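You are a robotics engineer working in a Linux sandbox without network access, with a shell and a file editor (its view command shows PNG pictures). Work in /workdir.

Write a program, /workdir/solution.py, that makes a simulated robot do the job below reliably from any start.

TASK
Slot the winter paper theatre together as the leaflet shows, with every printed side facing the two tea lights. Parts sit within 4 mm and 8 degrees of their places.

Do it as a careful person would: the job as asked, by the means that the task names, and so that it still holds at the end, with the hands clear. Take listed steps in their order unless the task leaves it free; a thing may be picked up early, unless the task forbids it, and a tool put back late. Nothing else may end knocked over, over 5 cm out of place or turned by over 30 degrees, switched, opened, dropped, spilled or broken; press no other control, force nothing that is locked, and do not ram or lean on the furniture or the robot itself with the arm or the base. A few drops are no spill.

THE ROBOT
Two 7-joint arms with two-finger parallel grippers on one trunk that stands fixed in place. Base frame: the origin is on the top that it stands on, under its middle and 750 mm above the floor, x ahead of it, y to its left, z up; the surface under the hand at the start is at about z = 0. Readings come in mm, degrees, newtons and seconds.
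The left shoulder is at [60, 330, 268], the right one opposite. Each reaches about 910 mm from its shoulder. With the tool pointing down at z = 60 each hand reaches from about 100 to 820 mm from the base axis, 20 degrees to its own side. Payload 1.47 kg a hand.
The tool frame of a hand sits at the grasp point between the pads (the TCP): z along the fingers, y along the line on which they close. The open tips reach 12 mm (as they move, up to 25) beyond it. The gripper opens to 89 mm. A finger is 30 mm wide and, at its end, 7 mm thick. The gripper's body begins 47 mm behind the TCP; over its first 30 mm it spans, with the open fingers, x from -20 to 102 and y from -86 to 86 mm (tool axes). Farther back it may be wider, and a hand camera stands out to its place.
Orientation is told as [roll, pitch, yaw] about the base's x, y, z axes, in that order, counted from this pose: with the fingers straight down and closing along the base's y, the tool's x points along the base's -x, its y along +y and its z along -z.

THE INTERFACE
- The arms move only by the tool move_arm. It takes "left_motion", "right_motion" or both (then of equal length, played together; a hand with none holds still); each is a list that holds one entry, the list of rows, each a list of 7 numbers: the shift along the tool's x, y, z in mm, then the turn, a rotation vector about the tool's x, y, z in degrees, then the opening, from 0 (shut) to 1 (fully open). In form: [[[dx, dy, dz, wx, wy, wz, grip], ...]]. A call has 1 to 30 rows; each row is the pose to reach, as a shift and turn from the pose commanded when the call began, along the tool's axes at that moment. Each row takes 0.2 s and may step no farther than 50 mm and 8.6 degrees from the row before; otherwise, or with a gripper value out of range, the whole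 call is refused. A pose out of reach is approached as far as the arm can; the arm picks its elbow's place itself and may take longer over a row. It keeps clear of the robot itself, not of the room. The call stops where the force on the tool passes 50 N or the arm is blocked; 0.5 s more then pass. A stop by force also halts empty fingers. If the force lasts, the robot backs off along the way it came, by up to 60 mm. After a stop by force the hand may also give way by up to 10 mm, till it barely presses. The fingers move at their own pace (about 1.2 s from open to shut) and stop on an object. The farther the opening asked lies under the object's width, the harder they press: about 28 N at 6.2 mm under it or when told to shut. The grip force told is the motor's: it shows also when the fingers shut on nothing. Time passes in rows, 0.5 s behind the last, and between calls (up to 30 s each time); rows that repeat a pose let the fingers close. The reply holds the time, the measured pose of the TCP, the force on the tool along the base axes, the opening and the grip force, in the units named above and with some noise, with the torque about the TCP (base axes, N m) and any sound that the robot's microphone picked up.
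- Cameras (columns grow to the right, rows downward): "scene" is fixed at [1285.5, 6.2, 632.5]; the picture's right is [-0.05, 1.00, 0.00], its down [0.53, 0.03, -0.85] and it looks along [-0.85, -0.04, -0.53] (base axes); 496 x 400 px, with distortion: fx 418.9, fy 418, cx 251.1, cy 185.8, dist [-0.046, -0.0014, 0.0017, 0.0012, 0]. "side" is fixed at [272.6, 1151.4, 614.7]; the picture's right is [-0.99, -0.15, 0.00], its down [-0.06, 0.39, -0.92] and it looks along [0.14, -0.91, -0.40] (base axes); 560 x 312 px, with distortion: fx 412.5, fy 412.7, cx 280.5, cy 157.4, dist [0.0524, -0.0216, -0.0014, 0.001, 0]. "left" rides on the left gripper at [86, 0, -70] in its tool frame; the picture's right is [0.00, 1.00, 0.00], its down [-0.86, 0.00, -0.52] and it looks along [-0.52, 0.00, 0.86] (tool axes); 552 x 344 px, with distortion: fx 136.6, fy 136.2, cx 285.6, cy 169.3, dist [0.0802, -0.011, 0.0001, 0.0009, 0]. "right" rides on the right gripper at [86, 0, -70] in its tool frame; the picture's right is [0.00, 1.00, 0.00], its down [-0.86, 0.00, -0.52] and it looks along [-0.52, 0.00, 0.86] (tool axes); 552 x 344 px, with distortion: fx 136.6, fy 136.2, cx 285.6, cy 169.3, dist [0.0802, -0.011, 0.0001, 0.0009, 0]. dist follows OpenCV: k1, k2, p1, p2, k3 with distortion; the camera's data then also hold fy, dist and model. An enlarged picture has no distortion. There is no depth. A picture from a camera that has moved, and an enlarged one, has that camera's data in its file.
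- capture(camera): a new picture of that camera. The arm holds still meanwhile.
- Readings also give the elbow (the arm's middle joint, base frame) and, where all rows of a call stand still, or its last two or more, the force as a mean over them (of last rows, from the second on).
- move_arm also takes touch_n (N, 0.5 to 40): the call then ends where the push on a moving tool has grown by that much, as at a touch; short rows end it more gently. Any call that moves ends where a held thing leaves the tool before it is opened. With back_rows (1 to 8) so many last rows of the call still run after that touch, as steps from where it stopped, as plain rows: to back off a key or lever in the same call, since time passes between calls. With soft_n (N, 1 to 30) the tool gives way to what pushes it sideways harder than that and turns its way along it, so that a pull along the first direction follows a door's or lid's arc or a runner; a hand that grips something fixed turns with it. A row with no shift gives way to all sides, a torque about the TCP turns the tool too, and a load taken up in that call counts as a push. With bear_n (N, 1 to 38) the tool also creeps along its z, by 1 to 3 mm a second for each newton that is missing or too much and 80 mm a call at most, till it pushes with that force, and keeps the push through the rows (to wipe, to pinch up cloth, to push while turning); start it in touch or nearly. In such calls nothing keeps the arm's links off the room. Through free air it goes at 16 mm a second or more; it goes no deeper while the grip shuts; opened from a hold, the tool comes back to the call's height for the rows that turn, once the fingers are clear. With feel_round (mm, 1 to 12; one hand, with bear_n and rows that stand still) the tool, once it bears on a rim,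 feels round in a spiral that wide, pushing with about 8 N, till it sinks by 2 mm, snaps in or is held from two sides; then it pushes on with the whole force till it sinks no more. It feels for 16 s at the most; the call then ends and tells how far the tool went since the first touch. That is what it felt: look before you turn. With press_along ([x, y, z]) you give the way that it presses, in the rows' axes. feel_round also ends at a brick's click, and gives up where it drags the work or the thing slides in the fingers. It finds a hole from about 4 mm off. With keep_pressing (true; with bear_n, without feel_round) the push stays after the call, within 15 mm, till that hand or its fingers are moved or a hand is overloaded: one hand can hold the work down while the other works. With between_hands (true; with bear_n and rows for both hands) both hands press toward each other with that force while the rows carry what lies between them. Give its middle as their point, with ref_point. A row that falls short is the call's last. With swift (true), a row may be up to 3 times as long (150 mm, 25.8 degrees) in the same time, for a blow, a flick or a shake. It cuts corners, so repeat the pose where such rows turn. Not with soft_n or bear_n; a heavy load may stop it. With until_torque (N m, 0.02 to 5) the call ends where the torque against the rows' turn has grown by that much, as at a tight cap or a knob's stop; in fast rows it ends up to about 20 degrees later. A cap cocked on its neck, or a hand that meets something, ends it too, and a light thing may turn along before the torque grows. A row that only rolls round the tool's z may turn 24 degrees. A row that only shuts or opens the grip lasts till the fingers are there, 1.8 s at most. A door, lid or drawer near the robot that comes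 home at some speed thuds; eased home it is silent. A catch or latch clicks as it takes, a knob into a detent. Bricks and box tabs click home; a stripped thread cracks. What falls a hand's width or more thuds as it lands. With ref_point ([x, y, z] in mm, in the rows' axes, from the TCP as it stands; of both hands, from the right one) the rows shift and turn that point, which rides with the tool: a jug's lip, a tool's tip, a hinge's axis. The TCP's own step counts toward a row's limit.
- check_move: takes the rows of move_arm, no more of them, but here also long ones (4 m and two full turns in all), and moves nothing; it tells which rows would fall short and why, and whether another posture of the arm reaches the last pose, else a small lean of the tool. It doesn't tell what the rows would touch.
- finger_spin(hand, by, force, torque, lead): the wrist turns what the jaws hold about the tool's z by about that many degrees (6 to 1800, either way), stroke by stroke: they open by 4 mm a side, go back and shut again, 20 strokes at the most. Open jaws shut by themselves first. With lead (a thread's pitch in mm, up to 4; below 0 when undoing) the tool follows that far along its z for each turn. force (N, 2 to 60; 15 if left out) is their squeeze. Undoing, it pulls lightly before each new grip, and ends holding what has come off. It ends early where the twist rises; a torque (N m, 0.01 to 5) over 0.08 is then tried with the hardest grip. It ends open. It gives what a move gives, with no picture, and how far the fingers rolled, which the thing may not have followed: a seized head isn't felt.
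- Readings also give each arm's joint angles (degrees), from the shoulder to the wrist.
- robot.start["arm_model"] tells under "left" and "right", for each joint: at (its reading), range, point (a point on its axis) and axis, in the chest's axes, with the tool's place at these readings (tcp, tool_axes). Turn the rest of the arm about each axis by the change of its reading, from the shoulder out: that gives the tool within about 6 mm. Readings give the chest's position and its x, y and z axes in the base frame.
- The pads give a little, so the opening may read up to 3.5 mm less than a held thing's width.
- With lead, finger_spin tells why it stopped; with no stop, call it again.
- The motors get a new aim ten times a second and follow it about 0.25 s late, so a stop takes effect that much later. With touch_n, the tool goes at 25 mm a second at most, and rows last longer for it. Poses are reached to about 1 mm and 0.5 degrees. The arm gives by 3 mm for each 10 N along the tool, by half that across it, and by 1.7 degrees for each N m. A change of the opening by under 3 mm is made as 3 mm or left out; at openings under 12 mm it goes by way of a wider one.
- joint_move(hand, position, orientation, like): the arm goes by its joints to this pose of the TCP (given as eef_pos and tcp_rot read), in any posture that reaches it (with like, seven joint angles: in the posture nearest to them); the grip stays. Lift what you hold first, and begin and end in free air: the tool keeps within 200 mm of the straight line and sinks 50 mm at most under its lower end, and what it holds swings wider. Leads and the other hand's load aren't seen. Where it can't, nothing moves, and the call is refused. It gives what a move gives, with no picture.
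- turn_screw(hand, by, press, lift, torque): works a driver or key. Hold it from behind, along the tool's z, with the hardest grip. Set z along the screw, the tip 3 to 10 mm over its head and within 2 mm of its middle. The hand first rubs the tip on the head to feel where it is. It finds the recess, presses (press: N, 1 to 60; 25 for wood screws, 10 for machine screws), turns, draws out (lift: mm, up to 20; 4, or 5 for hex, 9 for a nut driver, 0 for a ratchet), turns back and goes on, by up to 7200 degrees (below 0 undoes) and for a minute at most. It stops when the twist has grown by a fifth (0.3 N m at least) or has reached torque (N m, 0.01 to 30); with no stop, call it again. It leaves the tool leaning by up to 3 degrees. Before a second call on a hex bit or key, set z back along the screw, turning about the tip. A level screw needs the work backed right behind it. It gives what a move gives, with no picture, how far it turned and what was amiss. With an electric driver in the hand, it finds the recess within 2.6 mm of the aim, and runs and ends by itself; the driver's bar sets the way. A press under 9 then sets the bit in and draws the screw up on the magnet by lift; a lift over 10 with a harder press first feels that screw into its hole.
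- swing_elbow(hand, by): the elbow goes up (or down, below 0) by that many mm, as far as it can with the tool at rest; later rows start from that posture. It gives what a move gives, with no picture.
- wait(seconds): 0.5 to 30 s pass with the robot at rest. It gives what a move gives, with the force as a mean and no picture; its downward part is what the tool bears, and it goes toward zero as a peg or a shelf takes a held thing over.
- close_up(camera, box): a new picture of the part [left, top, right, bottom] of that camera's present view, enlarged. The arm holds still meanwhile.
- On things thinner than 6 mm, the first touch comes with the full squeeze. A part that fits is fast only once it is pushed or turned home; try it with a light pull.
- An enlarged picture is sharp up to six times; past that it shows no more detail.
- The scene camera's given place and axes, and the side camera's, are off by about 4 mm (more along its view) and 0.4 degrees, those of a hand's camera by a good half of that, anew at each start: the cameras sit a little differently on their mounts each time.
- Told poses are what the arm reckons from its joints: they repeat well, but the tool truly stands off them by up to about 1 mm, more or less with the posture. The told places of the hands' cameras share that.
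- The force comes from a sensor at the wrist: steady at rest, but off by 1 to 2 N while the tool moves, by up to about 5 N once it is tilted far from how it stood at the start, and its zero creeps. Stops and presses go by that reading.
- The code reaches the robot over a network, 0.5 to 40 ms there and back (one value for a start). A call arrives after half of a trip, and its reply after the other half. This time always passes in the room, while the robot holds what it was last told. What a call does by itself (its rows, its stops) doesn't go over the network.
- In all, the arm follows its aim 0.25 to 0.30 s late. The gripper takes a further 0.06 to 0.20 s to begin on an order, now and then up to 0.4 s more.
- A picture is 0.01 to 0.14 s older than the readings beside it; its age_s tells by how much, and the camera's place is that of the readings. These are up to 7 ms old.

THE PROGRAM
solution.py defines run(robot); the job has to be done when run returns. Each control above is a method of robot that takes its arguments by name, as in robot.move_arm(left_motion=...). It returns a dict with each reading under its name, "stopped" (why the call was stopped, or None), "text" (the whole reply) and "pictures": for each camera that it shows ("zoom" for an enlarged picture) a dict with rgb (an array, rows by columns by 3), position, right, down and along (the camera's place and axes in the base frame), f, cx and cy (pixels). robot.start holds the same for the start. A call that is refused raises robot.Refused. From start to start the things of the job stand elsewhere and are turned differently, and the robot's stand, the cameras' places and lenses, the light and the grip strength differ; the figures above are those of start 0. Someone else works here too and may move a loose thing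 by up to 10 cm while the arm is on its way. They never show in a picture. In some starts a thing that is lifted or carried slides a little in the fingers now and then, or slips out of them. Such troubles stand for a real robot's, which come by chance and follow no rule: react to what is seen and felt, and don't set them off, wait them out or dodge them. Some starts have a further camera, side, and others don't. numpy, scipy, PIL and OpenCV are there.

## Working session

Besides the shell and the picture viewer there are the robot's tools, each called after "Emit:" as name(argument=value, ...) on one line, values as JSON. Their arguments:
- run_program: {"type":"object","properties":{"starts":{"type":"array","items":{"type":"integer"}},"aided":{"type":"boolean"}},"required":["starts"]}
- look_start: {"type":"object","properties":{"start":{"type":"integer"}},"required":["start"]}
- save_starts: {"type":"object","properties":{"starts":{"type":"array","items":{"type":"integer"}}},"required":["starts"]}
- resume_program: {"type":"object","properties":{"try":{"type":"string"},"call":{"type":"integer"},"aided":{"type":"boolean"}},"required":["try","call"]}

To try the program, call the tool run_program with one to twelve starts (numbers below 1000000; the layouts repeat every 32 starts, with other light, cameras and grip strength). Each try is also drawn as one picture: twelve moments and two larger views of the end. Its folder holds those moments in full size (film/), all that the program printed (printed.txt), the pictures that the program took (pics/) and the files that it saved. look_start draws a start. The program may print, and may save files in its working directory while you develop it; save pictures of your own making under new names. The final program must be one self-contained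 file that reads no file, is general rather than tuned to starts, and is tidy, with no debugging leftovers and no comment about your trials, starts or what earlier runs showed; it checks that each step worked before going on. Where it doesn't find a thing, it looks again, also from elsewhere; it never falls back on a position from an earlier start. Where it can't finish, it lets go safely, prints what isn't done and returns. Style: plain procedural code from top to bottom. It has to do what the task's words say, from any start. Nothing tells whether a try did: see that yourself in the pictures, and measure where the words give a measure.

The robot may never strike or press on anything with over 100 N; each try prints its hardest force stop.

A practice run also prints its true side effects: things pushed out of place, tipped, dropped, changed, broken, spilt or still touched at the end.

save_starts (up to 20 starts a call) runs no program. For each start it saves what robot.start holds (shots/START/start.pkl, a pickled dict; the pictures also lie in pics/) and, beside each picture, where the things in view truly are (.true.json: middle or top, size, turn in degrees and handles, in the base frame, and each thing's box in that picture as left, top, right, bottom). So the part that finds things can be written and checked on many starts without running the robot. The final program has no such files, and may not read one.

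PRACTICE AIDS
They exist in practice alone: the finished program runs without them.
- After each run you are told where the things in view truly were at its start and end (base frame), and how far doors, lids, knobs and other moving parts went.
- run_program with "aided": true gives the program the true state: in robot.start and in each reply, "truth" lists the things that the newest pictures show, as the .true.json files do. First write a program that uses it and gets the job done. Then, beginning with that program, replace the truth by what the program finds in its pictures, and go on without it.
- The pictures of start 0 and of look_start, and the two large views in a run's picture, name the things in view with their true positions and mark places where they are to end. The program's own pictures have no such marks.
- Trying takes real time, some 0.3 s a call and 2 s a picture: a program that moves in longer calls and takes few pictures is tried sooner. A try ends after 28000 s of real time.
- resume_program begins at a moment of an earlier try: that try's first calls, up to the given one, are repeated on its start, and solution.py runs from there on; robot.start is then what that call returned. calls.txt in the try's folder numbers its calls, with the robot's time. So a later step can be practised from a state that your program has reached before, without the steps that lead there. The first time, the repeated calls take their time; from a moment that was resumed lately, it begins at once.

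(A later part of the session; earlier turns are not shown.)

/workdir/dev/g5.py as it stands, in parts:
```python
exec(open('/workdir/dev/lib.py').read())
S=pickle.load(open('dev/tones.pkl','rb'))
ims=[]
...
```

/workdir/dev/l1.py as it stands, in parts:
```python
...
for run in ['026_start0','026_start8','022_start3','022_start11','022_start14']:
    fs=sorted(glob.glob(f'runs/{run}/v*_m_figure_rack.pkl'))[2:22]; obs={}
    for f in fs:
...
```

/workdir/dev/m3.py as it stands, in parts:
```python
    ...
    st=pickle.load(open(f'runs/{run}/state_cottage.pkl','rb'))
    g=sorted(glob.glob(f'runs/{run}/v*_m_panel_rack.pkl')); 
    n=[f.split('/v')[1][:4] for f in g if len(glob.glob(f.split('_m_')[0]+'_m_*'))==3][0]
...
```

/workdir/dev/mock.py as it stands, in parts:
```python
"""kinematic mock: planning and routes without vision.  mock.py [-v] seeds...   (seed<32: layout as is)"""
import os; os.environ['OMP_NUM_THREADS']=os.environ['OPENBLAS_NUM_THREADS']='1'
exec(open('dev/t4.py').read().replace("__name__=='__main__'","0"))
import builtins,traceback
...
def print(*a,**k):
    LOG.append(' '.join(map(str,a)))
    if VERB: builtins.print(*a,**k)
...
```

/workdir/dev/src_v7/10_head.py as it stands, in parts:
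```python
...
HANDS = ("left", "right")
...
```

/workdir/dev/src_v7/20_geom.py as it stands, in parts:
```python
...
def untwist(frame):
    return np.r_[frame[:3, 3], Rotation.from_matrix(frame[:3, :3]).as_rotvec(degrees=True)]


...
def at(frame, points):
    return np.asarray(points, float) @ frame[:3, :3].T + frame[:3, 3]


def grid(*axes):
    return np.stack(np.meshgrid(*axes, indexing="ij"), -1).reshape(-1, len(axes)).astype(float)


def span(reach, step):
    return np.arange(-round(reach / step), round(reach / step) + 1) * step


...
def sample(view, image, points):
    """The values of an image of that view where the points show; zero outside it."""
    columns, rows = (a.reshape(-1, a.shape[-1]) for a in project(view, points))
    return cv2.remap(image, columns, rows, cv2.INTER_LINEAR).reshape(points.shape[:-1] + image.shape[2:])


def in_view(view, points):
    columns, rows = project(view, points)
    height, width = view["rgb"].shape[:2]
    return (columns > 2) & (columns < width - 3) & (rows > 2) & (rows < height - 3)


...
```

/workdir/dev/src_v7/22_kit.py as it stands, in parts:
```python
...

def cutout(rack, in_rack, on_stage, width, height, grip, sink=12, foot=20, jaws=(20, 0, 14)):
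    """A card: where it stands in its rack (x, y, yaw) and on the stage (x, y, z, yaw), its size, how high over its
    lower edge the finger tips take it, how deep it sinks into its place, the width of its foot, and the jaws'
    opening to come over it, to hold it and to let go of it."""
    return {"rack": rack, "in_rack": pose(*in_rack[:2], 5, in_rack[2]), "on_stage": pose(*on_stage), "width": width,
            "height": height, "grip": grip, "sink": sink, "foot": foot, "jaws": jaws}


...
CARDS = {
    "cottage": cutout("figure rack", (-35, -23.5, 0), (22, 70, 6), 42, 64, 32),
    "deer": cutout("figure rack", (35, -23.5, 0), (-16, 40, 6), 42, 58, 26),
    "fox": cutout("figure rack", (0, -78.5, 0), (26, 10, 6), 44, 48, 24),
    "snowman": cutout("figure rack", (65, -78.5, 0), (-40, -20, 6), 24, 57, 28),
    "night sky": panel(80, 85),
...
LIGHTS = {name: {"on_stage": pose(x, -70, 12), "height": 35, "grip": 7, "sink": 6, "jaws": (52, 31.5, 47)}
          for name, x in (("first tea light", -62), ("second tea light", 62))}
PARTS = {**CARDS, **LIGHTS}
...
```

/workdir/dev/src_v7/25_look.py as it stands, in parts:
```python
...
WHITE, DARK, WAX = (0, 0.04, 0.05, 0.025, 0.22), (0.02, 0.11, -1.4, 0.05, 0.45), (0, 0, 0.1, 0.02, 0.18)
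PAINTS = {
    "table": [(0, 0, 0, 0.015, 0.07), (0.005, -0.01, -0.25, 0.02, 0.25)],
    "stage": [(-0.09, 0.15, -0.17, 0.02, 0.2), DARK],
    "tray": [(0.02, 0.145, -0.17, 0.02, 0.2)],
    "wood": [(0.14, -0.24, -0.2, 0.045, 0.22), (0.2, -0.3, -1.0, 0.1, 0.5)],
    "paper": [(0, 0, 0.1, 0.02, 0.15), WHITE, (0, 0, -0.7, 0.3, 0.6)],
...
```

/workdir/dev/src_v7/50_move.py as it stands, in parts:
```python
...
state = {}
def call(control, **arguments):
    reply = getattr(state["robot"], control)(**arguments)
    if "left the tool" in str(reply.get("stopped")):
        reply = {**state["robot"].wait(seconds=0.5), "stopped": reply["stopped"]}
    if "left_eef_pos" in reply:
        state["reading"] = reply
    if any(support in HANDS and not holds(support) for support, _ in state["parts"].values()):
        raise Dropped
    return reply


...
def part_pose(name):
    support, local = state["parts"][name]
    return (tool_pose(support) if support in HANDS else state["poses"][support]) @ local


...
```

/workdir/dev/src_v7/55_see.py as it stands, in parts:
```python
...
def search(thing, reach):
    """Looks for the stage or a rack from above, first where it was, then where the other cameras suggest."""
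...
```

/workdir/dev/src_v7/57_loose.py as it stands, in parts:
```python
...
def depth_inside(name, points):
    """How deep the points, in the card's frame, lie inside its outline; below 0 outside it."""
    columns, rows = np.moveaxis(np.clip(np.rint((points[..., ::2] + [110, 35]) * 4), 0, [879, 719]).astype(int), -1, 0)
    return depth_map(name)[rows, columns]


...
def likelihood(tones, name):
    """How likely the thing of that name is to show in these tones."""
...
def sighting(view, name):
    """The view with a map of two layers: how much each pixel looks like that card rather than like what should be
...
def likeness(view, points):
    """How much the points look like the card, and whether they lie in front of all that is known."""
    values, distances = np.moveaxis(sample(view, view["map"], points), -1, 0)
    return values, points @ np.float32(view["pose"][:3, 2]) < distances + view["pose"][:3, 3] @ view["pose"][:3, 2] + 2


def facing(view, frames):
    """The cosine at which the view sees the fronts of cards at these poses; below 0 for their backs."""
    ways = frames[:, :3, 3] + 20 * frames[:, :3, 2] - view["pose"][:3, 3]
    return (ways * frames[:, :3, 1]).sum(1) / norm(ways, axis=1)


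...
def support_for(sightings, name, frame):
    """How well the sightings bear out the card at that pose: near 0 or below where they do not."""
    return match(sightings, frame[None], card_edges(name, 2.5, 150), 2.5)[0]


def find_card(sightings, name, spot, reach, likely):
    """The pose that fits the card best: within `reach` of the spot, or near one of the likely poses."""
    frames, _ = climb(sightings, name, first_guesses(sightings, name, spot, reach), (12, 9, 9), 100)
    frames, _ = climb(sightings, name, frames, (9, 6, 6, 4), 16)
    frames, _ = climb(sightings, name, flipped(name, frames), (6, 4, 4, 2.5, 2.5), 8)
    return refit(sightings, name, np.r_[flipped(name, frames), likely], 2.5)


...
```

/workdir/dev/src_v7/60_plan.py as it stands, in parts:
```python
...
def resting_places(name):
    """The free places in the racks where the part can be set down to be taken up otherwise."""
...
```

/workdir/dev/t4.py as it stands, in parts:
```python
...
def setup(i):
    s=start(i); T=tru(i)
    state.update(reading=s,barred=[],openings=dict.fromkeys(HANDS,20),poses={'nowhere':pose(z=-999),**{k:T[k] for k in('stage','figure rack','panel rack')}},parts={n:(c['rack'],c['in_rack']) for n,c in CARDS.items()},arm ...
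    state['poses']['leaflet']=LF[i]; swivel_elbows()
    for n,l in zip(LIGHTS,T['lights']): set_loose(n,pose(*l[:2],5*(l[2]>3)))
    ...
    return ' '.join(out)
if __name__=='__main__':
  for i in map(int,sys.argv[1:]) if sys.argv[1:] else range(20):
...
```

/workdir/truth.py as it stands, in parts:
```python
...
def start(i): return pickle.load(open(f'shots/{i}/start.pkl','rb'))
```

View /workdir/runs/049_start129/s0105_found_cottage.jpg

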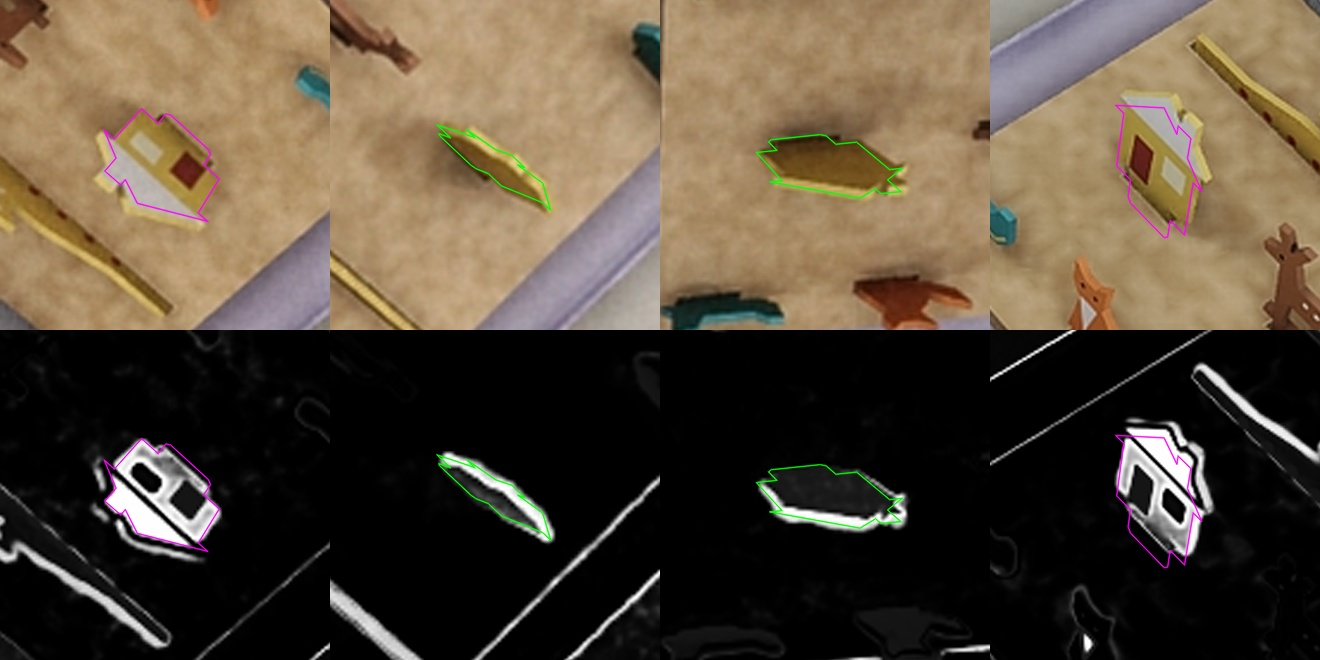

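```bash
cd /workdir && sed -n '/^PAINTS/,/^}/p' src/*.py; sed -n '/^def tones_of/,/^def [a-z]/p;/^def commonest/,/^def [a-z]/p;/^def views_from_all_sides/,/^def [a-z]/p' src/*.py; sed -n 1,94p src/55_see.py; grep -h "   found" runs/04[0-9]*/log.txt | awk '{n=NF; print $3,$4,$(n-1)}' | sed 's/\[[^ ]*//' | sort | tr '\n' ';'
```

```text
PAINTS = {
    "table": [(0, 0, 0, 0.015, 0.07), (0.005, -0.01, -0.25, 0.02, 0.25)],
    "stage": [(-0.09, 0.15, -0.17, 0.02, 0.2), DARK],
    "tray": [(0.02, 0.145, -0.17, 0.02, 0.2)],
    "wood": [(0.14, -0.24, -0.2, 0.045, 0.22), (0.2, -0.3, -1.0, 0.1, 0.5)],
    "paper": [(0, 0, 0.1, 0.02, 0.15), WHITE, (0, 0, -0.7, 0.3, 0.6)],
    "robot": [WHITE, (0, 0.04, -1.3, 0.08, 0.7)],
    "cottage": [(0.1, -0.56, -0.15, 0.08, 0.3), WHITE],
    "deer": [(0.42, -0.35, -0.8, 0.07, 0.3)],
    "fox": [(0.5, -0.6, -0.5, 0.09, 0.3)],
    "snowman": [WHITE, DARK],
    "night sky": [(-0.16, 0.53, -1.3, 0.1, 0.35)],
    "hill": [(-0.19, 0.17, -0.15, 0.035, 0.3)],
    "forest": [(-0.43, -0.28, -0.6, 0.09, 0.4)],
    "icicles": [WHITE],
    "curtain": [(0.83, 0, -1.05, 0.12, 0.35)],
    "moon crest": [(0.01, 0.05, -0.2, 0.022, 0.28), (0.02, -0.12, 0.05, 0.04, 0.22)],
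    "star crest": [(0.16, -0.66, -0.2, 0.08, 0.3)],
    "sleigh": [(-0.75, 0.04, -0.45, 0.17, 0.3)],
    **dict.fromkeys(COMBS, [DARK]),
    **dict.fromkeys(LIGHTS, [WAX, WAX, (0.05, 0, -0.45, 0.03, 0.2), (0.05, -0.3, 0.05, 0.05, 0.2)]),
}
def tones_of(view):
    """Each pixel's log(red / green), log(blue / green) and log(green)."""
    logs = np.log(cv2.GaussianBlur(view["rgb"], (0, 0), 0.7) + 3)
    return np.dstack([logs[..., 0] - logs[..., 1], logs[..., 2] - logs[..., 1], logs[..., 1]])


def commonest(tones):
def commonest(tones):
    """The commonest of the brighter tones."""
    tones = tones[tones[:, 2] >= np.percentile(tones[:, 2], 90) - 0.4]
    tried = tones[::len(tones) // 400 + 1]
    return tried[(norm((tried[:, None] - tones[None]) / [0.025, 0.025, 0.15], axis=2) < 1).sum(1).argmax()]


def colour_maps(view):
def views_from_all_sides(spot, reach, turn=0):
    """Yields views of what lies within `reach` of the spot: from three sides by the hands, then by the scene camera."""
    points = around(pose(*spot[:2]), reach)
    for aside in at(pose(yaw=turn), ring(170, 0, 3))[:, :2]:
        yield from islice((look(hand, np.r_[points, points + [0, 0, 130]])
                           for hand, tool in outlooks(HANDS, points, 330, aside=aside)[:9:3] if bring(hand, tool)), 1)
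    for hand in HANDS:
        park(hand)
    yield look("scene", np.r_[points, points + [0, 0, 130]])


def views_from_afar():


# ---------------------------------------------------------------- looking

def whole_view(camera, tool=None):
    """What the camera takes in as it stands now, or with its hand at `tool`, without a new picture."""
    view = state["cameras"][camera]
    if camera in HANDS:
        return {**view, "pose": (tool_pose(camera) if tool is None else tool) @ view["pose"]}
    return view


def look(camera, points):
    """A picture of that camera, enlarged to what holds the points."""
    whole = whole_view(camera)
    size = np.array(whole["rgb"].shape[1::-1])
    pixels = np.clip(np.c_[project(whole, points)], 0, size)
    half = np.clip(np.ptp(pixels, axis=0) / 2 + 3, size[0] / 12, size / 2)
    middle = np.clip((pixels.min(0) + pixels.max(0)) / 2, half, size - half)
    corners = np.r_[middle - half, middle + half].astype(int).tolist()
    view = as_view(call("close_up", camera=camera, box=corners)["pictures"]["zoom"])
    view["pose"] = view["pose"] @ state["corrections"].get(camera, np.eye(4))
    return view


def around(frame, reach):
    return at(frame, ring(reach, 15, 16))


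def shown(view, points, tools, without=None):
    """Which of the points the view shows, past the parts and the hands at these tool poses."""
    blockers = fixed_boxes() + standing_boxes(without)
    for hand, tool in tools.items():
        boxes = hand_boxes(tool, grip_width(hand))
        blockers += boxes[:3] + boxes[4:] + held_boxes(hand, tool)
    return in_view(view, points) & ~hidden(view["pose"][:3, 3], points, blockers)


def visible(view, frame, edges, without=None):
    return edges[shown(view, at(frame, edges[:, 0]), {hand: tool_pose(hand) for hand in HANDS}, without)]


def outlooks(hands, points, height, turns=range(-150, 180, 30), aside=(0, 0)):
    """Hands and tool poses from which to look down on the points, the fullest and most comfortable views first."""
    middle, found = points.mean(0)[:2] + aside, []
    for hand in hands:
        bearing = np.degrees(np.arctan2(*(middle - state["arms"][hand]["point"][0, :2])[::-1]))
        options = [(pose(*middle, height + up, bearing) @ pose(-back, yaw=180 + turn) @ DOWN @ pose(-50), back + up)
                   for back in (0, 60, 120, 200, 280) for up in (0, 70) for turn in turns]
        for (tool, cost), room in zip(options, comfort(hand, [tool for tool, _ in options], 30)):
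            if room > 15:
                share = shown(whole_view(hand, tool), points, {hand: tool}).mean()
                found.append((cost + 4 * max(0, 40 - room) - 500 * share, hand, tool))
    return [(hand, tool) for _, hand, tool in sorted(found, key=lambda option: option[0])]


def views_from_above(points, height=360):
    """Yields views of the points from up to three places, by a hand that holds something or else by either."""
    hands = [support for support, _ in state["parts"].values() if support in HANDS] or HANDS
    for hand, tool in outlooks(hands, points, height)[:21:7]:
        if bring(hand, tool):
            yield look(hand, points)


def views_from_all_sides(spot, reach, turn=0):
    """Yields views of what lies within `reach` of the spot: from three sides by the hands, then by the scene camera."""
    points = around(pose(*spot[:2]), reach)
    for aside in at(pose(yaw=turn), ring(170, 0, 3))[:, :2]:
        yield from islice((look(hand, np.r_[points, points + [0, 0, 130]])
                           for hand, tool in outlooks(HANDS, points, 330, aside=aside)[:9:3] if bring(hand, tool)), 1)
    for hand in HANDS:
        park(hand)
    yield look("scene", np.r_[points, points + [0, 0, 130]])


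def views_from_afar():
    """Yields whole views of the table from the fixed cameras, then from the hands' cameras."""
    for camera in sorted(state["cameras"], key=lambda name: (name in HANDS, name)):
        yield as_view(call("capture", camera=camera)["pictures"][camera])


# ---------------------------------------------------------------- the stage, the racks and the leaflet

def rim_edges(view, thing):
    """The edges round a rack's plates, or round the stage and above its darker sides, that the view should show."""
    frame = state["poses"][thing]
    eye = at(inv(frame), view["pose"][:3, 3])
    if thing == "stage":
        top = rectangle(0, 0, 18, 95.2, 100.3, -BRIGHTER / 25)
        edges = [plate_edges(eye, 0, 0, 18, 0, 95.2, 100.3, WARMER / 10),
                 top[((eye - top[:, 0]) * top[:, 1]).sum(1) > eye[2] / 7]]
    else:
        edges = [plate_edges(eye, x, y, 13, 5, half_x, half_y, -WARMER / 20) for x, y, half_x, half_y in PLATES[thing]]
    return visible(view, frame, np.concatenate(edges))
cottage  0.12;cottage  0.13;cottage  0.19;cottage  0.23;cottage  0.29;curtain  0.31;curtain  0.61;curtain  0.64;curtain  0.67;curtain  0.87;deer  0.35;first comb 0.36;fox  0.29;moon crest 0.42;moon crest 0.64;night sky 0.36;sleigh  0.31;sleigh  0.34;sleigh  0.35;sleigh  0.36;sleigh  0.41;sleigh  0.42;sleigh  0.8;snowman  0.55;snowman  0.81;snowman  0.82;snowman  0.85;star crest 0.28;star crest 0.48;
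```

```bash
cd /workdir && cat > dev/q1.py <<'E'
import os; os.environ['OMP_NUM_THREADS']='1'
exec(open('dev/t4.py').read().replace("__name__=='__main__'","0"))
def load(f):
    d=pickle.load(open(f,'rb')); setup(int(re.search(r'start(\d+)',f).group(1))%32); state.update(d['state']); 
    if 'reading' in d: state['reading']=d['reading']
    V=[{**v,'rgb':cv2.imdecode(v['rgb'],1).astype(np.float32),'tones':np.float32(v['tones']),'map':np.float32(v['map'])} for v in d['views'] if 'tones' in v]
    return d,V
def remap(V,name):
    out=[]
    for v in V:
        v=dict(v); S=sighting(v,name); out.append(S)
    return out
if 'q1' in sys.argv[0]:
  from scipy.cluster.vq import kmeans2
  T={}
  for f in sorted(glob.glob('runs/0[3-4]*/s*_found_*.pkl')):
    d,V=load(f); n=d['name']; F=d['frame']
    if not V or (support_for(V,n,F)<0.18): continue
    if '049_start129' in f and n=='cottage': F=state['poses']['figure rack']@CARDS[n]['in_rack']
    P=grid(span(80,1),[0],np.arange(0,125,1)); P=P[depth_inside(n,P)>1.5]
    for v in V:
        c=facing(v,F[None])[0]
        if abs(c)<.25: continue
        W=at(F,P+[0,-1.5*np.sign(c),0])[None]; val,op=likeness(v,np.float32(W)); t=sample(v,v['tones'],W)[op]
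        if len(t)>50: T.setdefault((n,'front' if c>0 else 'back'),[]).append((np.median(t,0),val[op].mean(),os.path.dirname(f)[5:]))
  for k in sorted(T):
    m=np.array([a for a,_,_ in T[k]]); l=np.array([b for _,b,_ in T[k]]); w=np.argsort(l)[:3]
    print(k,len(l),'like',np.percentile(l,[0,25,50]).round(2),'worst',*[m[i].round(2) for i in w if l[i]<.6])
E
python dev/q1.py 2>&1 | cut -c1-200; grep -n "^WHITE\|^DARK\|^WAX\|WHITE, DARK" src/*.py | head -3
```

```text
('cottage', 'back') 3 like [0.21 0.57 0.94] worst [ 0.31 -0.87 -0.8 ]
('cottage', 'front') 5 like [0.53 0.54 0.6 ] worst [ 0.15 -0.46 -0.23] [ 0.16 -0.55 -0.28]
('curtain', 'back') 6 like [0.39 0.77 0.96] worst [ 1.03 -0.09 -1.45]
('curtain', 'front') 14 like [0.57 0.75 0.81] worst [ 1.1  -0.   -1.61] [ 1.09 -0.01 -1.56]
('deer', 'back') 1 like [0.5 0.5 0.5] worst [ 0.47 -0.39 -1.43]
('deer', 'front') 2 like [0.88 0.88 0.89] worst
('first comb', 'front') 3 like [0.8  0.83 0.85] worst
('fox', 'back') 1 like [0.18 0.18 0.18] worst [ 0.82 -0.61 -1.59]
('fox', 'front') 1 like [0.72 0.72 0.72] worst
('moon crest', 'back') 4 like [0.85 0.89 0.91] worst
('moon crest', 'front') 2 like [0.65 0.67 0.69] worst
('night sky', 'back') 1 like [0.94 0.94 0.94] worst
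('night sky', 'front') 1 like [0.74 0.74 0.74] worst
('sleigh', 'back') 6 like [0.28 0.56 0.95] worst [-0.5  -0.05 -1.4 ] [-0.66 -0.07 -1.28]
('sleigh', 'front') 12 like [0.44 0.58 0.63] worst [-0.27 -0.13 -0.78] [-0.25 -0.12 -0.75] [-0.29 -0.13 -0.75]
('snowman', 'back') 13 like [0.88 0.99 0.99] worst
('snowman', 'front') 1 like [0.87 0.87 0.87] worst
('star crest', 'back') 2 like [0.43 0.43 0.44] worst [ 0.32 -0.81 -1.06] [ 0.32 -0.79 -0.93]
('star crest', 'front') 4 like [0.56 0.66 0.76] worst [ 0.27 -0.7  -0.7 ]
src/25_look.py:43:WHITE, DARK, WAX = (0, 0.04, 0.05, 0.025, 0.22), (0.02, 0.11, -1.4, 0.05, 0.45), (0, 0, 0.1, 0.02, 0.18)
src/25_look.py:54:    "snowman": [WHITE, DARK],
```

```bash
cd /workdir && cat > dev/q2.py <<'E'
exec(open('dev/q1.py').read())
import random
def loadv(f):
    d=pickle.load(open(f,'rb')); setup(int(re.search(r'start(\d+)',f).group(1))%32); state.update(d['state']); state['reading']=d['reading']
    v=dict(d['view']); v['rgb']=cv2.imdecode(v['rgb'],1).astype(np.float32); return v
def rack_views(k,per=5):
    out=[]; random.seed(k)
    for run in sorted(glob.glob('runs/04[1-9]_*')):
        for kind in ('figure_rack','panel_rack','stage'):
            fs=[f for f in sorted(glob.glob(f'{run}/v*_m_{kind}.pkl')) if int(os.path.basename(f)[1:5])>75]
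            out+=random.sample(fs,min(len(fs),per))
    return out
if 'q2' in sys.argv[0]:
  T={}; PTS={n:(lambda P:P[depth_inside(n,P)>(1.5 if CARDS[n]['width']<60 else 3)])(grid(span(80,1.5),[0],np.arange(0,125,1.5))) for n in CARDS}
  for f in rack_views(0,4):
    v=loadv(f)
    if any(s in HANDS or s=='nowhere' for s,_ in state['parts'].values()): continue
    S=sighting(v,'first tea light')
    for n in CARDS:
        F=part_pose(n); c=facing(S,F[None])[0]
        if abs(c)<.3: continue
        W=at(F,PTS[n]+[0,-1.5*np.sign(c),0])[None]; val,op=likeness(S,np.float32(W)); op&=in_view(S,W); t=sample(S,S['tones'],W)[op]
        if len(t)>100: T.setdefault(n,[]).append((c,t[np.random.default_rng(0).integers(len(t),size=100)]))
  pickle.dump(T,open('dev/tones.pkl','wb')); print({n:(sum(c>0 for c,_ in T[n]),sum(c<0 for c,_ in T[n])) for n in T})
E
timeout 570 python dev/q2.py 2>&1 | tail -5 | sed 's/np.int64//g' | cut -c1-600
```

```text
{'sleigh': ((27), (48)), 'moon crest': ((88), (0)), 'first comb': ((17), (61)), 'second comb': ((12), (50)), 'curtain': ((20), (23)), 'icicles': ((12), (45)), 'star crest': ((62), (3)), 'hill': ((12), (24)), 'fox': ((11), (19)), 'snowman': ((10), (21)), 'night sky': ((21), (6)), 'forest': ((24), (6)), 'cottage': ((11), (0)), 'deer': ((5), (0))}
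```

```bash
cd /workdir && cat > dev/q3.py <<'E'
exec(open('dev/q1.py').read())
T=pickle.load(open('dev/tones.pkl','rb'))
def like(t,n,bg='wood'):
    own=likelihood(t,n); return own/(own+.2+likelihood(t,bg))
for n in CARDS:
    t=np.array([x for _,x in T[n]]); l=like(t,n).mean(1); bad=np.argsort(l)[:max(3,len(l)//6)]; b=t[bad].reshape(-1,3); b=b[like(b,n)<.5]
    print(f'{n:11}',np.percentile(l,[0,10,25,50]).round(2),'missed: med',np.median(b,0).round(2) if len(b) else '', 'iqr',(np.subtract(*np.percentile(b,[75,25],axis=0))).round(2) if len(b) else '',[round(T[n][i][0],1).item() for i in bad[:4]])
E
python dev/q3.py
```

```text
cottage     [0.2  0.25 0.32 0.53] missed: med [ 0.13 -0.3  -1.48] iqr [0.13 0.26 0.96] [0.3, 0.3, 0.3]
deer        [0.25 0.28 0.32 0.45] missed: med [ 0.32 -0.13 -1.32] iqr [0.11 0.14 0.56] [0.4, 0.4, 0.9]
fox         [0.09 0.12 0.15 0.18] missed: med [ 0.63 -0.46 -2.05] iqr [0.2  0.31 0.74] [-0.4, -0.4, -0.3, 0.6]
snowman     [0.11 0.19 0.46 0.86] missed: med [ 0.1  -0.08 -0.61] iqr [0.03 0.03 0.19] [-0.3, -0.3, -0.3, -0.3]
night sky   [0.17 0.41 0.5  0.69] missed: med [-0.03  0.08 -1.38] iqr [0.23 0.33 1.82] [0.7, 0.7, 0.7, 0.6]
hill        [0.13 0.24 0.28 0.37] missed: med [-0.26  0.19 -1.23] iqr [0.3  0.21 0.58] [-0.4, -0.4, 0.9, 0.6]
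forest      [0.23 0.43 0.49 0.54] missed: med [-0.35 -0.15 -1.96] iqr [0.26 0.22 0.49] [-0.4, 0.6, 0.7, 0.9]
icicles     [0.17 0.43 0.52 0.6 ] missed: med [ 0.06  0.   -1.  ] iqr [0.15 0.18 0.47] [0.6, -0.5, 0.6, -0.5]
curtain     [0.23 0.28 0.31 0.36] missed: med [ 1.02  0.03 -1.91] iqr [0.41 0.12 0.6 ] [-0.7, 0.3, -0.3, 0.5]
first comb  [0.09 0.52 0.68 0.78] missed: med [ 0.26 -0.09 -2.01] iqr [0.47 0.28 0.93] [-0.3, -0.3, -0.8, -0.3]
second comb [0.26 0.56 0.67 0.83] missed: med [ 0.31 -0.   -1.77] iqr [0.61 0.17 1.36] [0.6, 0.4, -0.7, -0.7]
moon crest  [0.28 0.48 0.56 0.62] missed: med [ 0.13 -0.16 -0.78] iqr [0.08 0.14 0.41] [0.4, 0.4, 0.4, 0.8]
star crest  [0.31 0.4  0.48 0.56] missed: med [ 0.32 -0.74 -1.06] iqr [0.08 0.33 0.51] [0.3, 0.6, 0.7, 0.3]
sleigh      [0.13 0.24 0.29 0.34] missed: med [-0.57 -0.07 -1.46] iqr [0.33 0.24 0.35] [-0.5, -0.5, -0.6, -0.5]
```

```bash
cd /workdir && cat > dev/q4.py <<'E'
exec(open('dev/q1.py').read())
OLD=dict(PAINTS); NEW={**OLD,
 "cottage": [(0.1, -0.56, -0.15, 0.08, 0.3), (0.29, -0.8, -0.85, 0.08, 0.3), WHITE],
 "deer": [(0.42, -0.35, -0.8, 0.07, 0.3), (0.47, -0.37, -1.45, 0.07, 0.3)],
 "fox": [(0.5, -0.6, -0.5, 0.09, 0.3), (0.75, -0.58, -1.55, 0.11, 0.4)],
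 "hill": [(-0.19, 0.17, -0.15, 0.035, 0.3), (-0.25, 0.19, -1.0, 0.06, 0.35)],
 "forest": [(-0.43, -0.28, -0.6, 0.09, 0.4), (-0.4, -0.22, -1.6, 0.1, 0.4)],
 "curtain": [(0.83, 0, -1.05, 0.12, 0.35), (1.05, -0.03, -1.6, 0.13, 0.35)],
 "star crest": [(0.16, -0.66, -0.2, 0.08, 0.3), (0.32, -0.8, -1.0, 0.08, 0.3)],
 "sleigh": [(-0.75, 0.04, -0.45, 0.17, 0.3), (-0.55, -0.07, -1.3, 0.14, 0.3)]}
def away():
    state['reading']={**state['reading'],'left_eef_pos':[0,900,900],'right_eef_pos':[0,-900,900]}
if 'q4' in sys.argv[0]:
  for f in sorted(glob.glob('runs/0[3-4]*/s*_found_*.pkl'))[int(sys.argv[1])::2]:
    d,V=load(f); n=d['name']; F=d['frame']; away()
    if not V or n not in ('cottage','deer','fox','hill','forest','curtain','star crest','sleigh'): continue
    out=[]
    for P in (OLD,NEW):
        PAINTS.update(P); S=remap(V,n); seats=np.array([state['poses'][s]@l for s,l in resting_places(n)+[('stage',CARDS[n]['on_stage'])]])
        G=find_card(S,n,at(F,[0,0,20]),130,seats) if P is NEW else F; m=untwist(inv(F)@G); out.append(f'{support_for(S,n,G):.2f}')
    print(f[5:-4].replace('_found','').replace('start',''),*out,'moved',norm(m[:3]).round(1),norm(m[3:]).round(),'z',G[2,3].round(1),flush=True)
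E
(timeout 560 python dev/q4.py 0 > /tmp/q0.txt 2>&1 &); timeout 560 python dev/q4.py 1 > /tmp/q1.txt 2>&1; sleep 10; sort /tmp/q0.txt /tmp/q1.txt | cut -c1-120
```

```text
041_35/s0350_curtain 0.61 0.59 moved 0.2 0.0 z 13.5
041_35/s0521_star_crest 0.48 0.53 moved 2.2 2.0 z 15.0
041_39/s0132_deer 0.35 0.36 moved 0.3 0.0 z 12.5
042_64/s0169_fox 0.29 0.32 moved 0.5 1.0 z 3.7
042_70/s0372_curtain 0.87 0.85 moved 0.1 0.0 z 15.6
042_70/s0759_star_crest 0.28 0.40 moved 7.5 180.0 z 11.0
042_75/s0398_curtain 0.67 0.65 moved 0.2 0.0 z 14.6
042_75/s0644_sleigh 0.31 0.32 moved 0.4 0.0 z 5.4
049_129/s0105_cottage 0.19 0.26 moved 0.4 1.0 z 1.8
049_129/s0118_cottage 0.13 0.15 moved 121.6 163.0 z 3.6
049_129/s0133_cottage 0.12 0.15 moved 0.7 1.0 z 2.1
049_131/s0521_sleigh 0.80 0.75 moved 0.2 1.0 z 14.6
049_137/s0358_curtain 0.32 0.40 moved 0.2 180.0 z 6.0
049_137/s0382_curtain 0.64 0.60 moved 0.3 0.0 z 14.1
049_138/s0507_sleigh 0.41 0.40 moved 0.6 1.0 z 6.2
049_138/s0532_sleigh 0.42 0.42 moved 1.1 2.0 z 5.7
049_145/s0132_cottage 0.23 0.30 moved 1.6 2.0 z 5.4
049_155/s0131_cottage 0.29 0.31 moved 0.7 1.0 z 0.5
049_155/s0669_sleigh 0.35 0.36 moved 1.9 5.0 z 3.8
049_155/s0694_sleigh 0.36 0.35 moved 1.9 4.0 z 3.7
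049_155/s0720_sleigh 0.34 0.34 moved 1.8 3.0 z 3.9
```

```bash
cd /workdir && sed -n '/== curtain/,/== first comb/p' runs/049_start137/log.txt | grep -v "measure\|leans" | cut -c1-150; sed -n '/== star crest/,/== sleigh/p' runs/042_start70/log.txt | grep  "found\|held\|Slip\|pick\|placed\|hand over" | cut -c1-150;  sed -n '/^PRINTS/,/^}/p' src/*.py; sed -n '/== sleigh/,/== first tea/p' runs/049_start155/log.txt | grep -v "measure\|leans" | cut -c1-150; python - <<'E'
import cv2,numpy as np
a=cv2.imread('/workdir/runs/049_start137/s0358_found_curtain.jpg');b=cv2.imread('/workdir/runs/042_start70/s0759_found_star_crest.jpg')
cv2.imwrite('/workdir/v/a.png',np.vstack([a[:330],b[:330]]))
E
```

```text
 334 == curtain call 334 t 556.0
 334 curtain right merit 29 grasp [  0.   0. 117.   0.   0. 180.]
 343    gripped [ 0.5  0.3 -0.1  0.1  0.   0.2] 2.9 24.6
 345 Slipped out of the fingers: the curtain.
 358    found curtain [ 571. -559.    6.   -3.    3.  -87.] 0.31 4
 358 curtain right merit 29 grasp [  0.   0. 117.   0.   0.   0.]
 367    gripped [ 0.4  0.1 -0.3 -0.  -0.  -0.1] 2.9 24.8
 369 Slipped out of the fingers: the curtain.
 382    found curtain [ 570. -560.   14.  -68.  -72.   71.] 0.64 4
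 382    pick up curtain right 20 of 72 [-66. -23.  48. -69. -69. -69.] 18.6 28.6
 387    close [ 0.  -0.   0.2 -0.   0.  -0. ] 0.73
 390    reached [ 0.4  0.1  0.7  0.   0.  -0.2]
 391    shut 18.4
 393    deliver curtain right stage [  0. -35.] [[-99.]]
 394    meet 0 [520. 125. 200.   0.   0. -20.] 66
 399    hand over right to left [89.  0. 61.  0. 30.  0.]
 401    held [ 0.7  1.6  1.2  1.  -0.5 -0. ] [0.58 0.54]
 404    taken 3.2 [0.2, 0.8, -0.9]
 407    meet 0 [520. 125. 200.   0.   0.   0.] 66
 416    held [ 0.5 -0.  -0.1 -0.  -0.3  0. ] [0.92 0.92]
 416    deliver curtain left stage [  0. -35.] [[18.]]
 425    [ near [-0.6 -0.1  0.2] yaw 0 tilt 0 ] w 2.9 call 425
 426    lowered [-0.1 -0.2  0.3 -0.2 -0.1 -0.1] short -0.3 [0.6, 0.2, 0.3]
 429    [ placed [-0.4  3.5 -0.1] yaw 0 tilt 3 ] w 15.1 call 429
 434 == first comb call 434 t 771.8
 745 Slipped out of the fingers: the star crest.
 759    found star crest [461. 185.   4.  -1.   0.  90.] 0.28 4
 779    held [ 1.   0.  -0.4  0.  -0.4  0. ] [0.75 0.75]
 793    [ placed [0.3 0.7 0.7] yaw 0 tilt 0 ] w 14.8 call 793
PRINTS = {
    "cottage": (grid([-6.5], [16, 22, 28]), -1, (7, 0)),
    "snowman": (grid([-2, 0, 2], [34.3]), -1, (0, 3.5)),
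    "night sky": (polygon(4.4, 57.7, 57, 62.7, 43.3, 55.7, 14.9, 81.6, 33.5, 47.5, -3, 55, -25.8, 74.8), 1, (0, 4.5)),
    "forest": (grid([-54, 54], [31.5, 49.5, 67.5]), 1, (0, 4)),
    "curtain": (grid(span(60, 30), [15.3, 100.5]), 1, (0, 3)),
    "star crest": (grid([-48, -36, -24, -12, 12, 24, 36, 48], [8.8]), -1, (0, 4)),
}
 641 == sleigh call 641 t 1206.7
 641 sleigh left merit 10 grasp [ -3.  -2.  47.   2. -23.  91.]
 653    gripped [0.1 0.7 0.4 0.3 0.4 0.1] 34.7 0.0
 657    [ lifted [ -0.2  -0.9 998.1] yaw 1 tilt 0 ] w 51.7 call 657
 669    found sleigh [554. 206.   5.  -4.  -1.  90.] 0.35 4
 669 sleigh left merit 10 grasp [ -3.  -2.  47.   2. -23.  91.]
 678    gripped [-0.4  0.3 -0.2 -0.  -0.1  0.3] 34.7 0.1
 682    [ lifted [ -0.4  -0.6 998.2] yaw 1 tilt 0 ] w 52.0 call 682
 694    found sleigh [554. 207.   5.  -4.  -2.  89.] 0.36 4
 694 sleigh left merit 10 grasp [ -3.  -2.  47.   2. -23.  91.]
 703    gripped [-0.4  0.4 -0.4  0.4 -0.2 -0.2] 35.4 0.2
 707    [ lifted [  0.4  -0.6 998.1] yaw 1 tilt 0 ] w 51.3 call 707
 720    found sleigh [554. 207.   5.  -4.  -1.  89.] 0.34 4
 720 sleigh left merit 10 grasp [ -3.  -2.  47.   2. -23.  91.]
 729    gripped [-0.   0.1  0.1  0.  -0.   0.1] 38.8 18.4
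 732    [ lifted [-0.2 -1.2 -0.2] yaw 0 tilt 0 ] w 38.8 call 732
 733    meet 0 [520. 250. 200.   0. -25. -20.] 45
 740    held [ 1.3  0.1 -1.  -1.9  0.  -0.5] [0.57 0.5 ]
 740    deliver sleigh left figure rack [ 0.  78.5] [[10.]]
 750    [ near [-1.5 -1.6  0.7] yaw 1 tilt 2 ] w 38.8 call 750
 751    lowered [ 0.   0.5  0.6 -0.1  0.2 -0. ] short -0.7 [-0.5, -0.8, 0.0]
 753    [ placed [-2.5 -1.7 -0.3] yaw 1 tilt 1 ] w 49.6 call 753
 758 sleigh right merit 20 grasp [ -3.  -2.  47.   5. -26.  91.]
 770    gripped [-0.6  0.3 -0.3 -0.1  0.2  0.1] 38.8 19.0
 773    [ lifted [-0.3 -0.1 -0.7] yaw 1 tilt 1 ] w 38.8 call 773
 774    meet 0 [ 520. -250.  200.    0.    0.    0.] 69
 784    held [-1.1  0.8 -0.3 -1.6  0.8 -0.4] [0.61 0.52]
 784    deliver sleigh right stage [  0. -70.] [[20.]]
 798    [ near [ 1.1 -0.6  0. ] yaw 1 tilt 1 ] w 38.8 call 798
 799    lowered [ 0.2  0.4 -0.6  0.1 -0.  -0.1] short 0.3 [-0.2, 0.1, -0.1]
 801    [ placed [ 0.7 -0.3  0.4] yaw 0 tilt 0 ] w 49.0 call 801
 806 == first tea light call 806 t 1478.8
```

View /workdir/v/a.png

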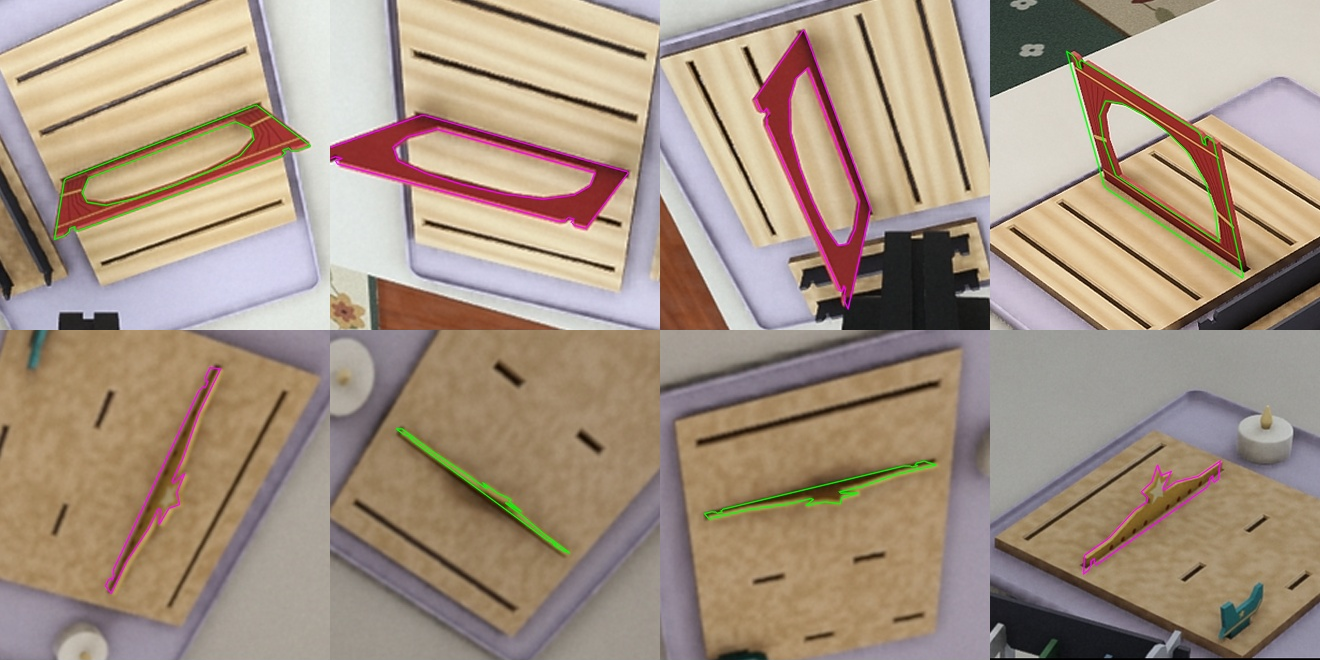

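```bash
cd /workdir && sed -n '/== sleigh/,/== first tea/p' runs/049_start155/log.txt | grep "measure" | head -9| cut -c1-150; grep -h -A4 "sleigh \(left\|right\) merit" runs/04[1-9]*/log.txt | grep "merit\|gripped" | sed 's/ *[0-9]* *//; s/ \+/ /g' | paste - - | sed 's/sleigh //; s/gripped \[.*\]/->/' | sort | uniq -c | sort -k6 | cut -c1-110; python - <<'E'
import cv2,numpy as np,glob
fs=sorted(glob.glob('/workdir/runs/049_start155/fit06[4-7]*.jpg'))
print([f[-8:] for f in fs])
a=cv2.imread('/workdir/runs/049_start155/s0669_found_sleigh.jpg')[:330]
b=[cv2.resize(cv2.imread(f),None,fx=1,fy=1) for f in fs[:4]]
b=[cv2.resize(x,(660,int(660*x.shape[0]/x.shape[1]))) for x in b[1:4:2]]
h=max(x.shape[0] for x in b); b=np.hstack([np.pad(x,((0,h-x.shape[0]),(0,0),(0,0))) for x in b])
cv2.imwrite('/workdir/v/a.png',np.vstack([a,b]))
E
```

```text
 648    measure figure rack [-0.3  -0.26  0.93 -0.13] z 1.42 0.88 208 208
 650    measure figure rack [-0.08 -0.1   0.01 -0.14] z 1.43 0.8 200 200
 653    STOP move_arm stopped in row 2 (left hand): the held thing left the tool; the commanded pose is now the measured one
 673    measure figure rack [ 0.22 -0.09  0.01  0.12] z 1.44 0.85 208 208
 675    measure figure rack [ 0.   -0.2  -0.11 -0.1 ] z 1.33 0.81 200 200
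 678    STOP move_arm stopped in row 3 (left hand): the held thing left the tool; the commanded pose is now the measured one
 698    measure figure rack [-0.04  0.11 -0.04  0.13] z 1.29 0.83 208 208
 700    measure figure rack [ 0.06  0.04  0.15 -0.07] z 1.43 0.8 200 200
 703    STOP move_arm stopped in row 2 (left hand): the held thing left the tool; the commanded pose is now the measured one
      1 left merit 27 grasp [ -3. -1. 48. 9. -29. 91.]	-> 35.1 1.1
      1 left merit 27 grasp [ -3. -1. 48. 9. -29. 91.]	-> 38.6 18.7
      1 left merit 27 grasp [ -3. -1. 48. 9. -29. 91.]	-> 38.7 17.9
      1 right merit 26 grasp [ -3. -1. 48. 9. -29. 91.]	-> 38.7 18.1
      1 right merit 27 grasp [ -3. -1. 48. 9. -29. 91.]	-> 38.8 17.7
      1 right merit 27 grasp [ -3. -1. 48. 9. -29. 91.]	-> 38.8 18.0
      1 left merit 27 grasp [ -3. -1. 48. 9. -29. 91.]	-> 38.8 18.4
      1 left merit 27 grasp [ -3. -1. 48. 9. -29. 91.]	-> 38.8 18.5
      1 right merit 27 grasp [ -3. -1. 48. 9. -29. 91.]	-> 38.8 18.7
      1 left merit 27 grasp [ -3. -1. 48. 9. -29. 91.]	-> 38.8 18.9
      1 left merit 27 grasp [ -3. -1. 48. 9. -29. 91.]	-> 38.8 19.0
      1 left merit 27 grasp [ -3. -1. 48. 9. -29. 91.]	-> 38.9 17.2
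      1 left merit 27 grasp [ -3. -1. 48. 9. -29. 91.]	-> 38.9 17.7
      1 right merit 27 grasp [ -3. -1. 48. 9. -29. 91.]	-> 38.9 17.9
      1 left merit 27 grasp [ -3. -1. 48. 9. -29. 91.]	-> 38.9 18.3
      1 right merit 27 grasp [ -3. -1. 48. 9. -29. 91.]	-> 38.9 18.4
      1 left merit 27 grasp [ -3. -1. 48. 9. -29. 91.]	-> 39.1 17.4
      1 left merit 10 grasp [ -3. -2. 47. 2. -23. 91.]	-> 34.7 0.0
      1 left merit 11 grasp [ -3. -2. 47. 2. -23. 91.]	-> 34.7 0.0
      1 left merit 10 grasp [ -3. -2. 47. 2. -23. 91.]	-> 34.7 0.1
      1 left merit 11 grasp [ -3. -2. 47. 2. -23. 91.]	-> 35.3 0.1
      1 left merit 10 grasp [ -3. -2. 47. 2. -23. 91.]	-> 35.4 0.2
      1 left merit 11 grasp [ -3. -2. 47. 2. -23. 91.]	-> 38.3 17.7
      1 left merit 10 grasp [ -3. -2. 47. 2. -23. 91.]	-> 38.8 18.1
      1 left merit 10 grasp [ -3. -2. 47. 2. -23. 91.]	-> 38.8 18.2
      1 left merit 10 grasp [ -3. -2. 47. 2. -23. 91.]	-> 38.8 18.4
      1 left merit 4 grasp [ -3. -2. 47. 2. -23. 91.]	-> 38.8 18.5
      1 left merit 10 grasp [ -3. -2. 47. 2. -23. 91.]	-> 38.8 18.8
      1 right merit 20 grasp [ -3. -2. 47. 5. -26. 91.]	-> 38.4 18.4
      1 right merit 25 grasp [ -3. -2. 47. 5. -26. 91.]	-> 38.4 18.6
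      1 right merit 25 grasp [ -3. -2. 47. 5. -26. 91.]	-> 38.7 17.7
      1 left merit 20 grasp [ -3. -2. 47. 5. -26. 91.]	-> 38.7 18.1
      1 left merit 22 grasp [ -3. -2. 47. 5. -26. 91.]	-> 38.8 17.5
      1 right merit 25 grasp [ -3. -2. 47. 5. -26. 91.]	-> 38.8 17.6
      1 right merit 25 grasp [ -3. -2. 47. 5. -26. 91.]	-> 38.8 17.7
      1 right merit 20 grasp [ -3. -2. 47. 5. -26. 91.]	-> 38.8 17.8
      1 right merit 24 grasp [ -3. -2. 47. 5. -26. 91.]	-> 38.8 18.5
      1 right merit 20 grasp [ -3. -2. 47. 5. -26. 91.]	-> 38.8 19.0
      1 right merit 25 grasp [ -3. -2. 47. 5. -26. 91.]	-> 38.9 16.9
      1 right merit 23 grasp [ -3. -2. 47. 5. -26. 91.]	-> 38.9 17.8
      1 right merit 25 grasp [ -3. -2. 47. 5. -26. 91.]	-> 38.9 18.0
      1 left merit 21 grasp [ -3. -2. 47. 5. -26. 91.]	-> 38.9 18.2
      1 right merit 23 grasp [ -3. -2. 47. 5. -26. 91.]	-> 38.9 18.3
      1 right merit 21 grasp [ -3. -2. 47. 5. -26. 91.]	-> 38.9 18.8
      1 left merit 17 grasp [ -3. 1. 47. 5. -26. 91.]	-> 38.8 17.5
      1 right merit 8 grasp [ -3. 1. 47. 5. -26. 91.]	-> 38.8 18.0
      1 right merit 20 grasp [ -3. 1. 47. 5. -26. 91.]	-> 38.8 18.4
['0640.jpg', '0648.jpg', '0650.jpg', '0673.jpg', '0675.jpg']
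```

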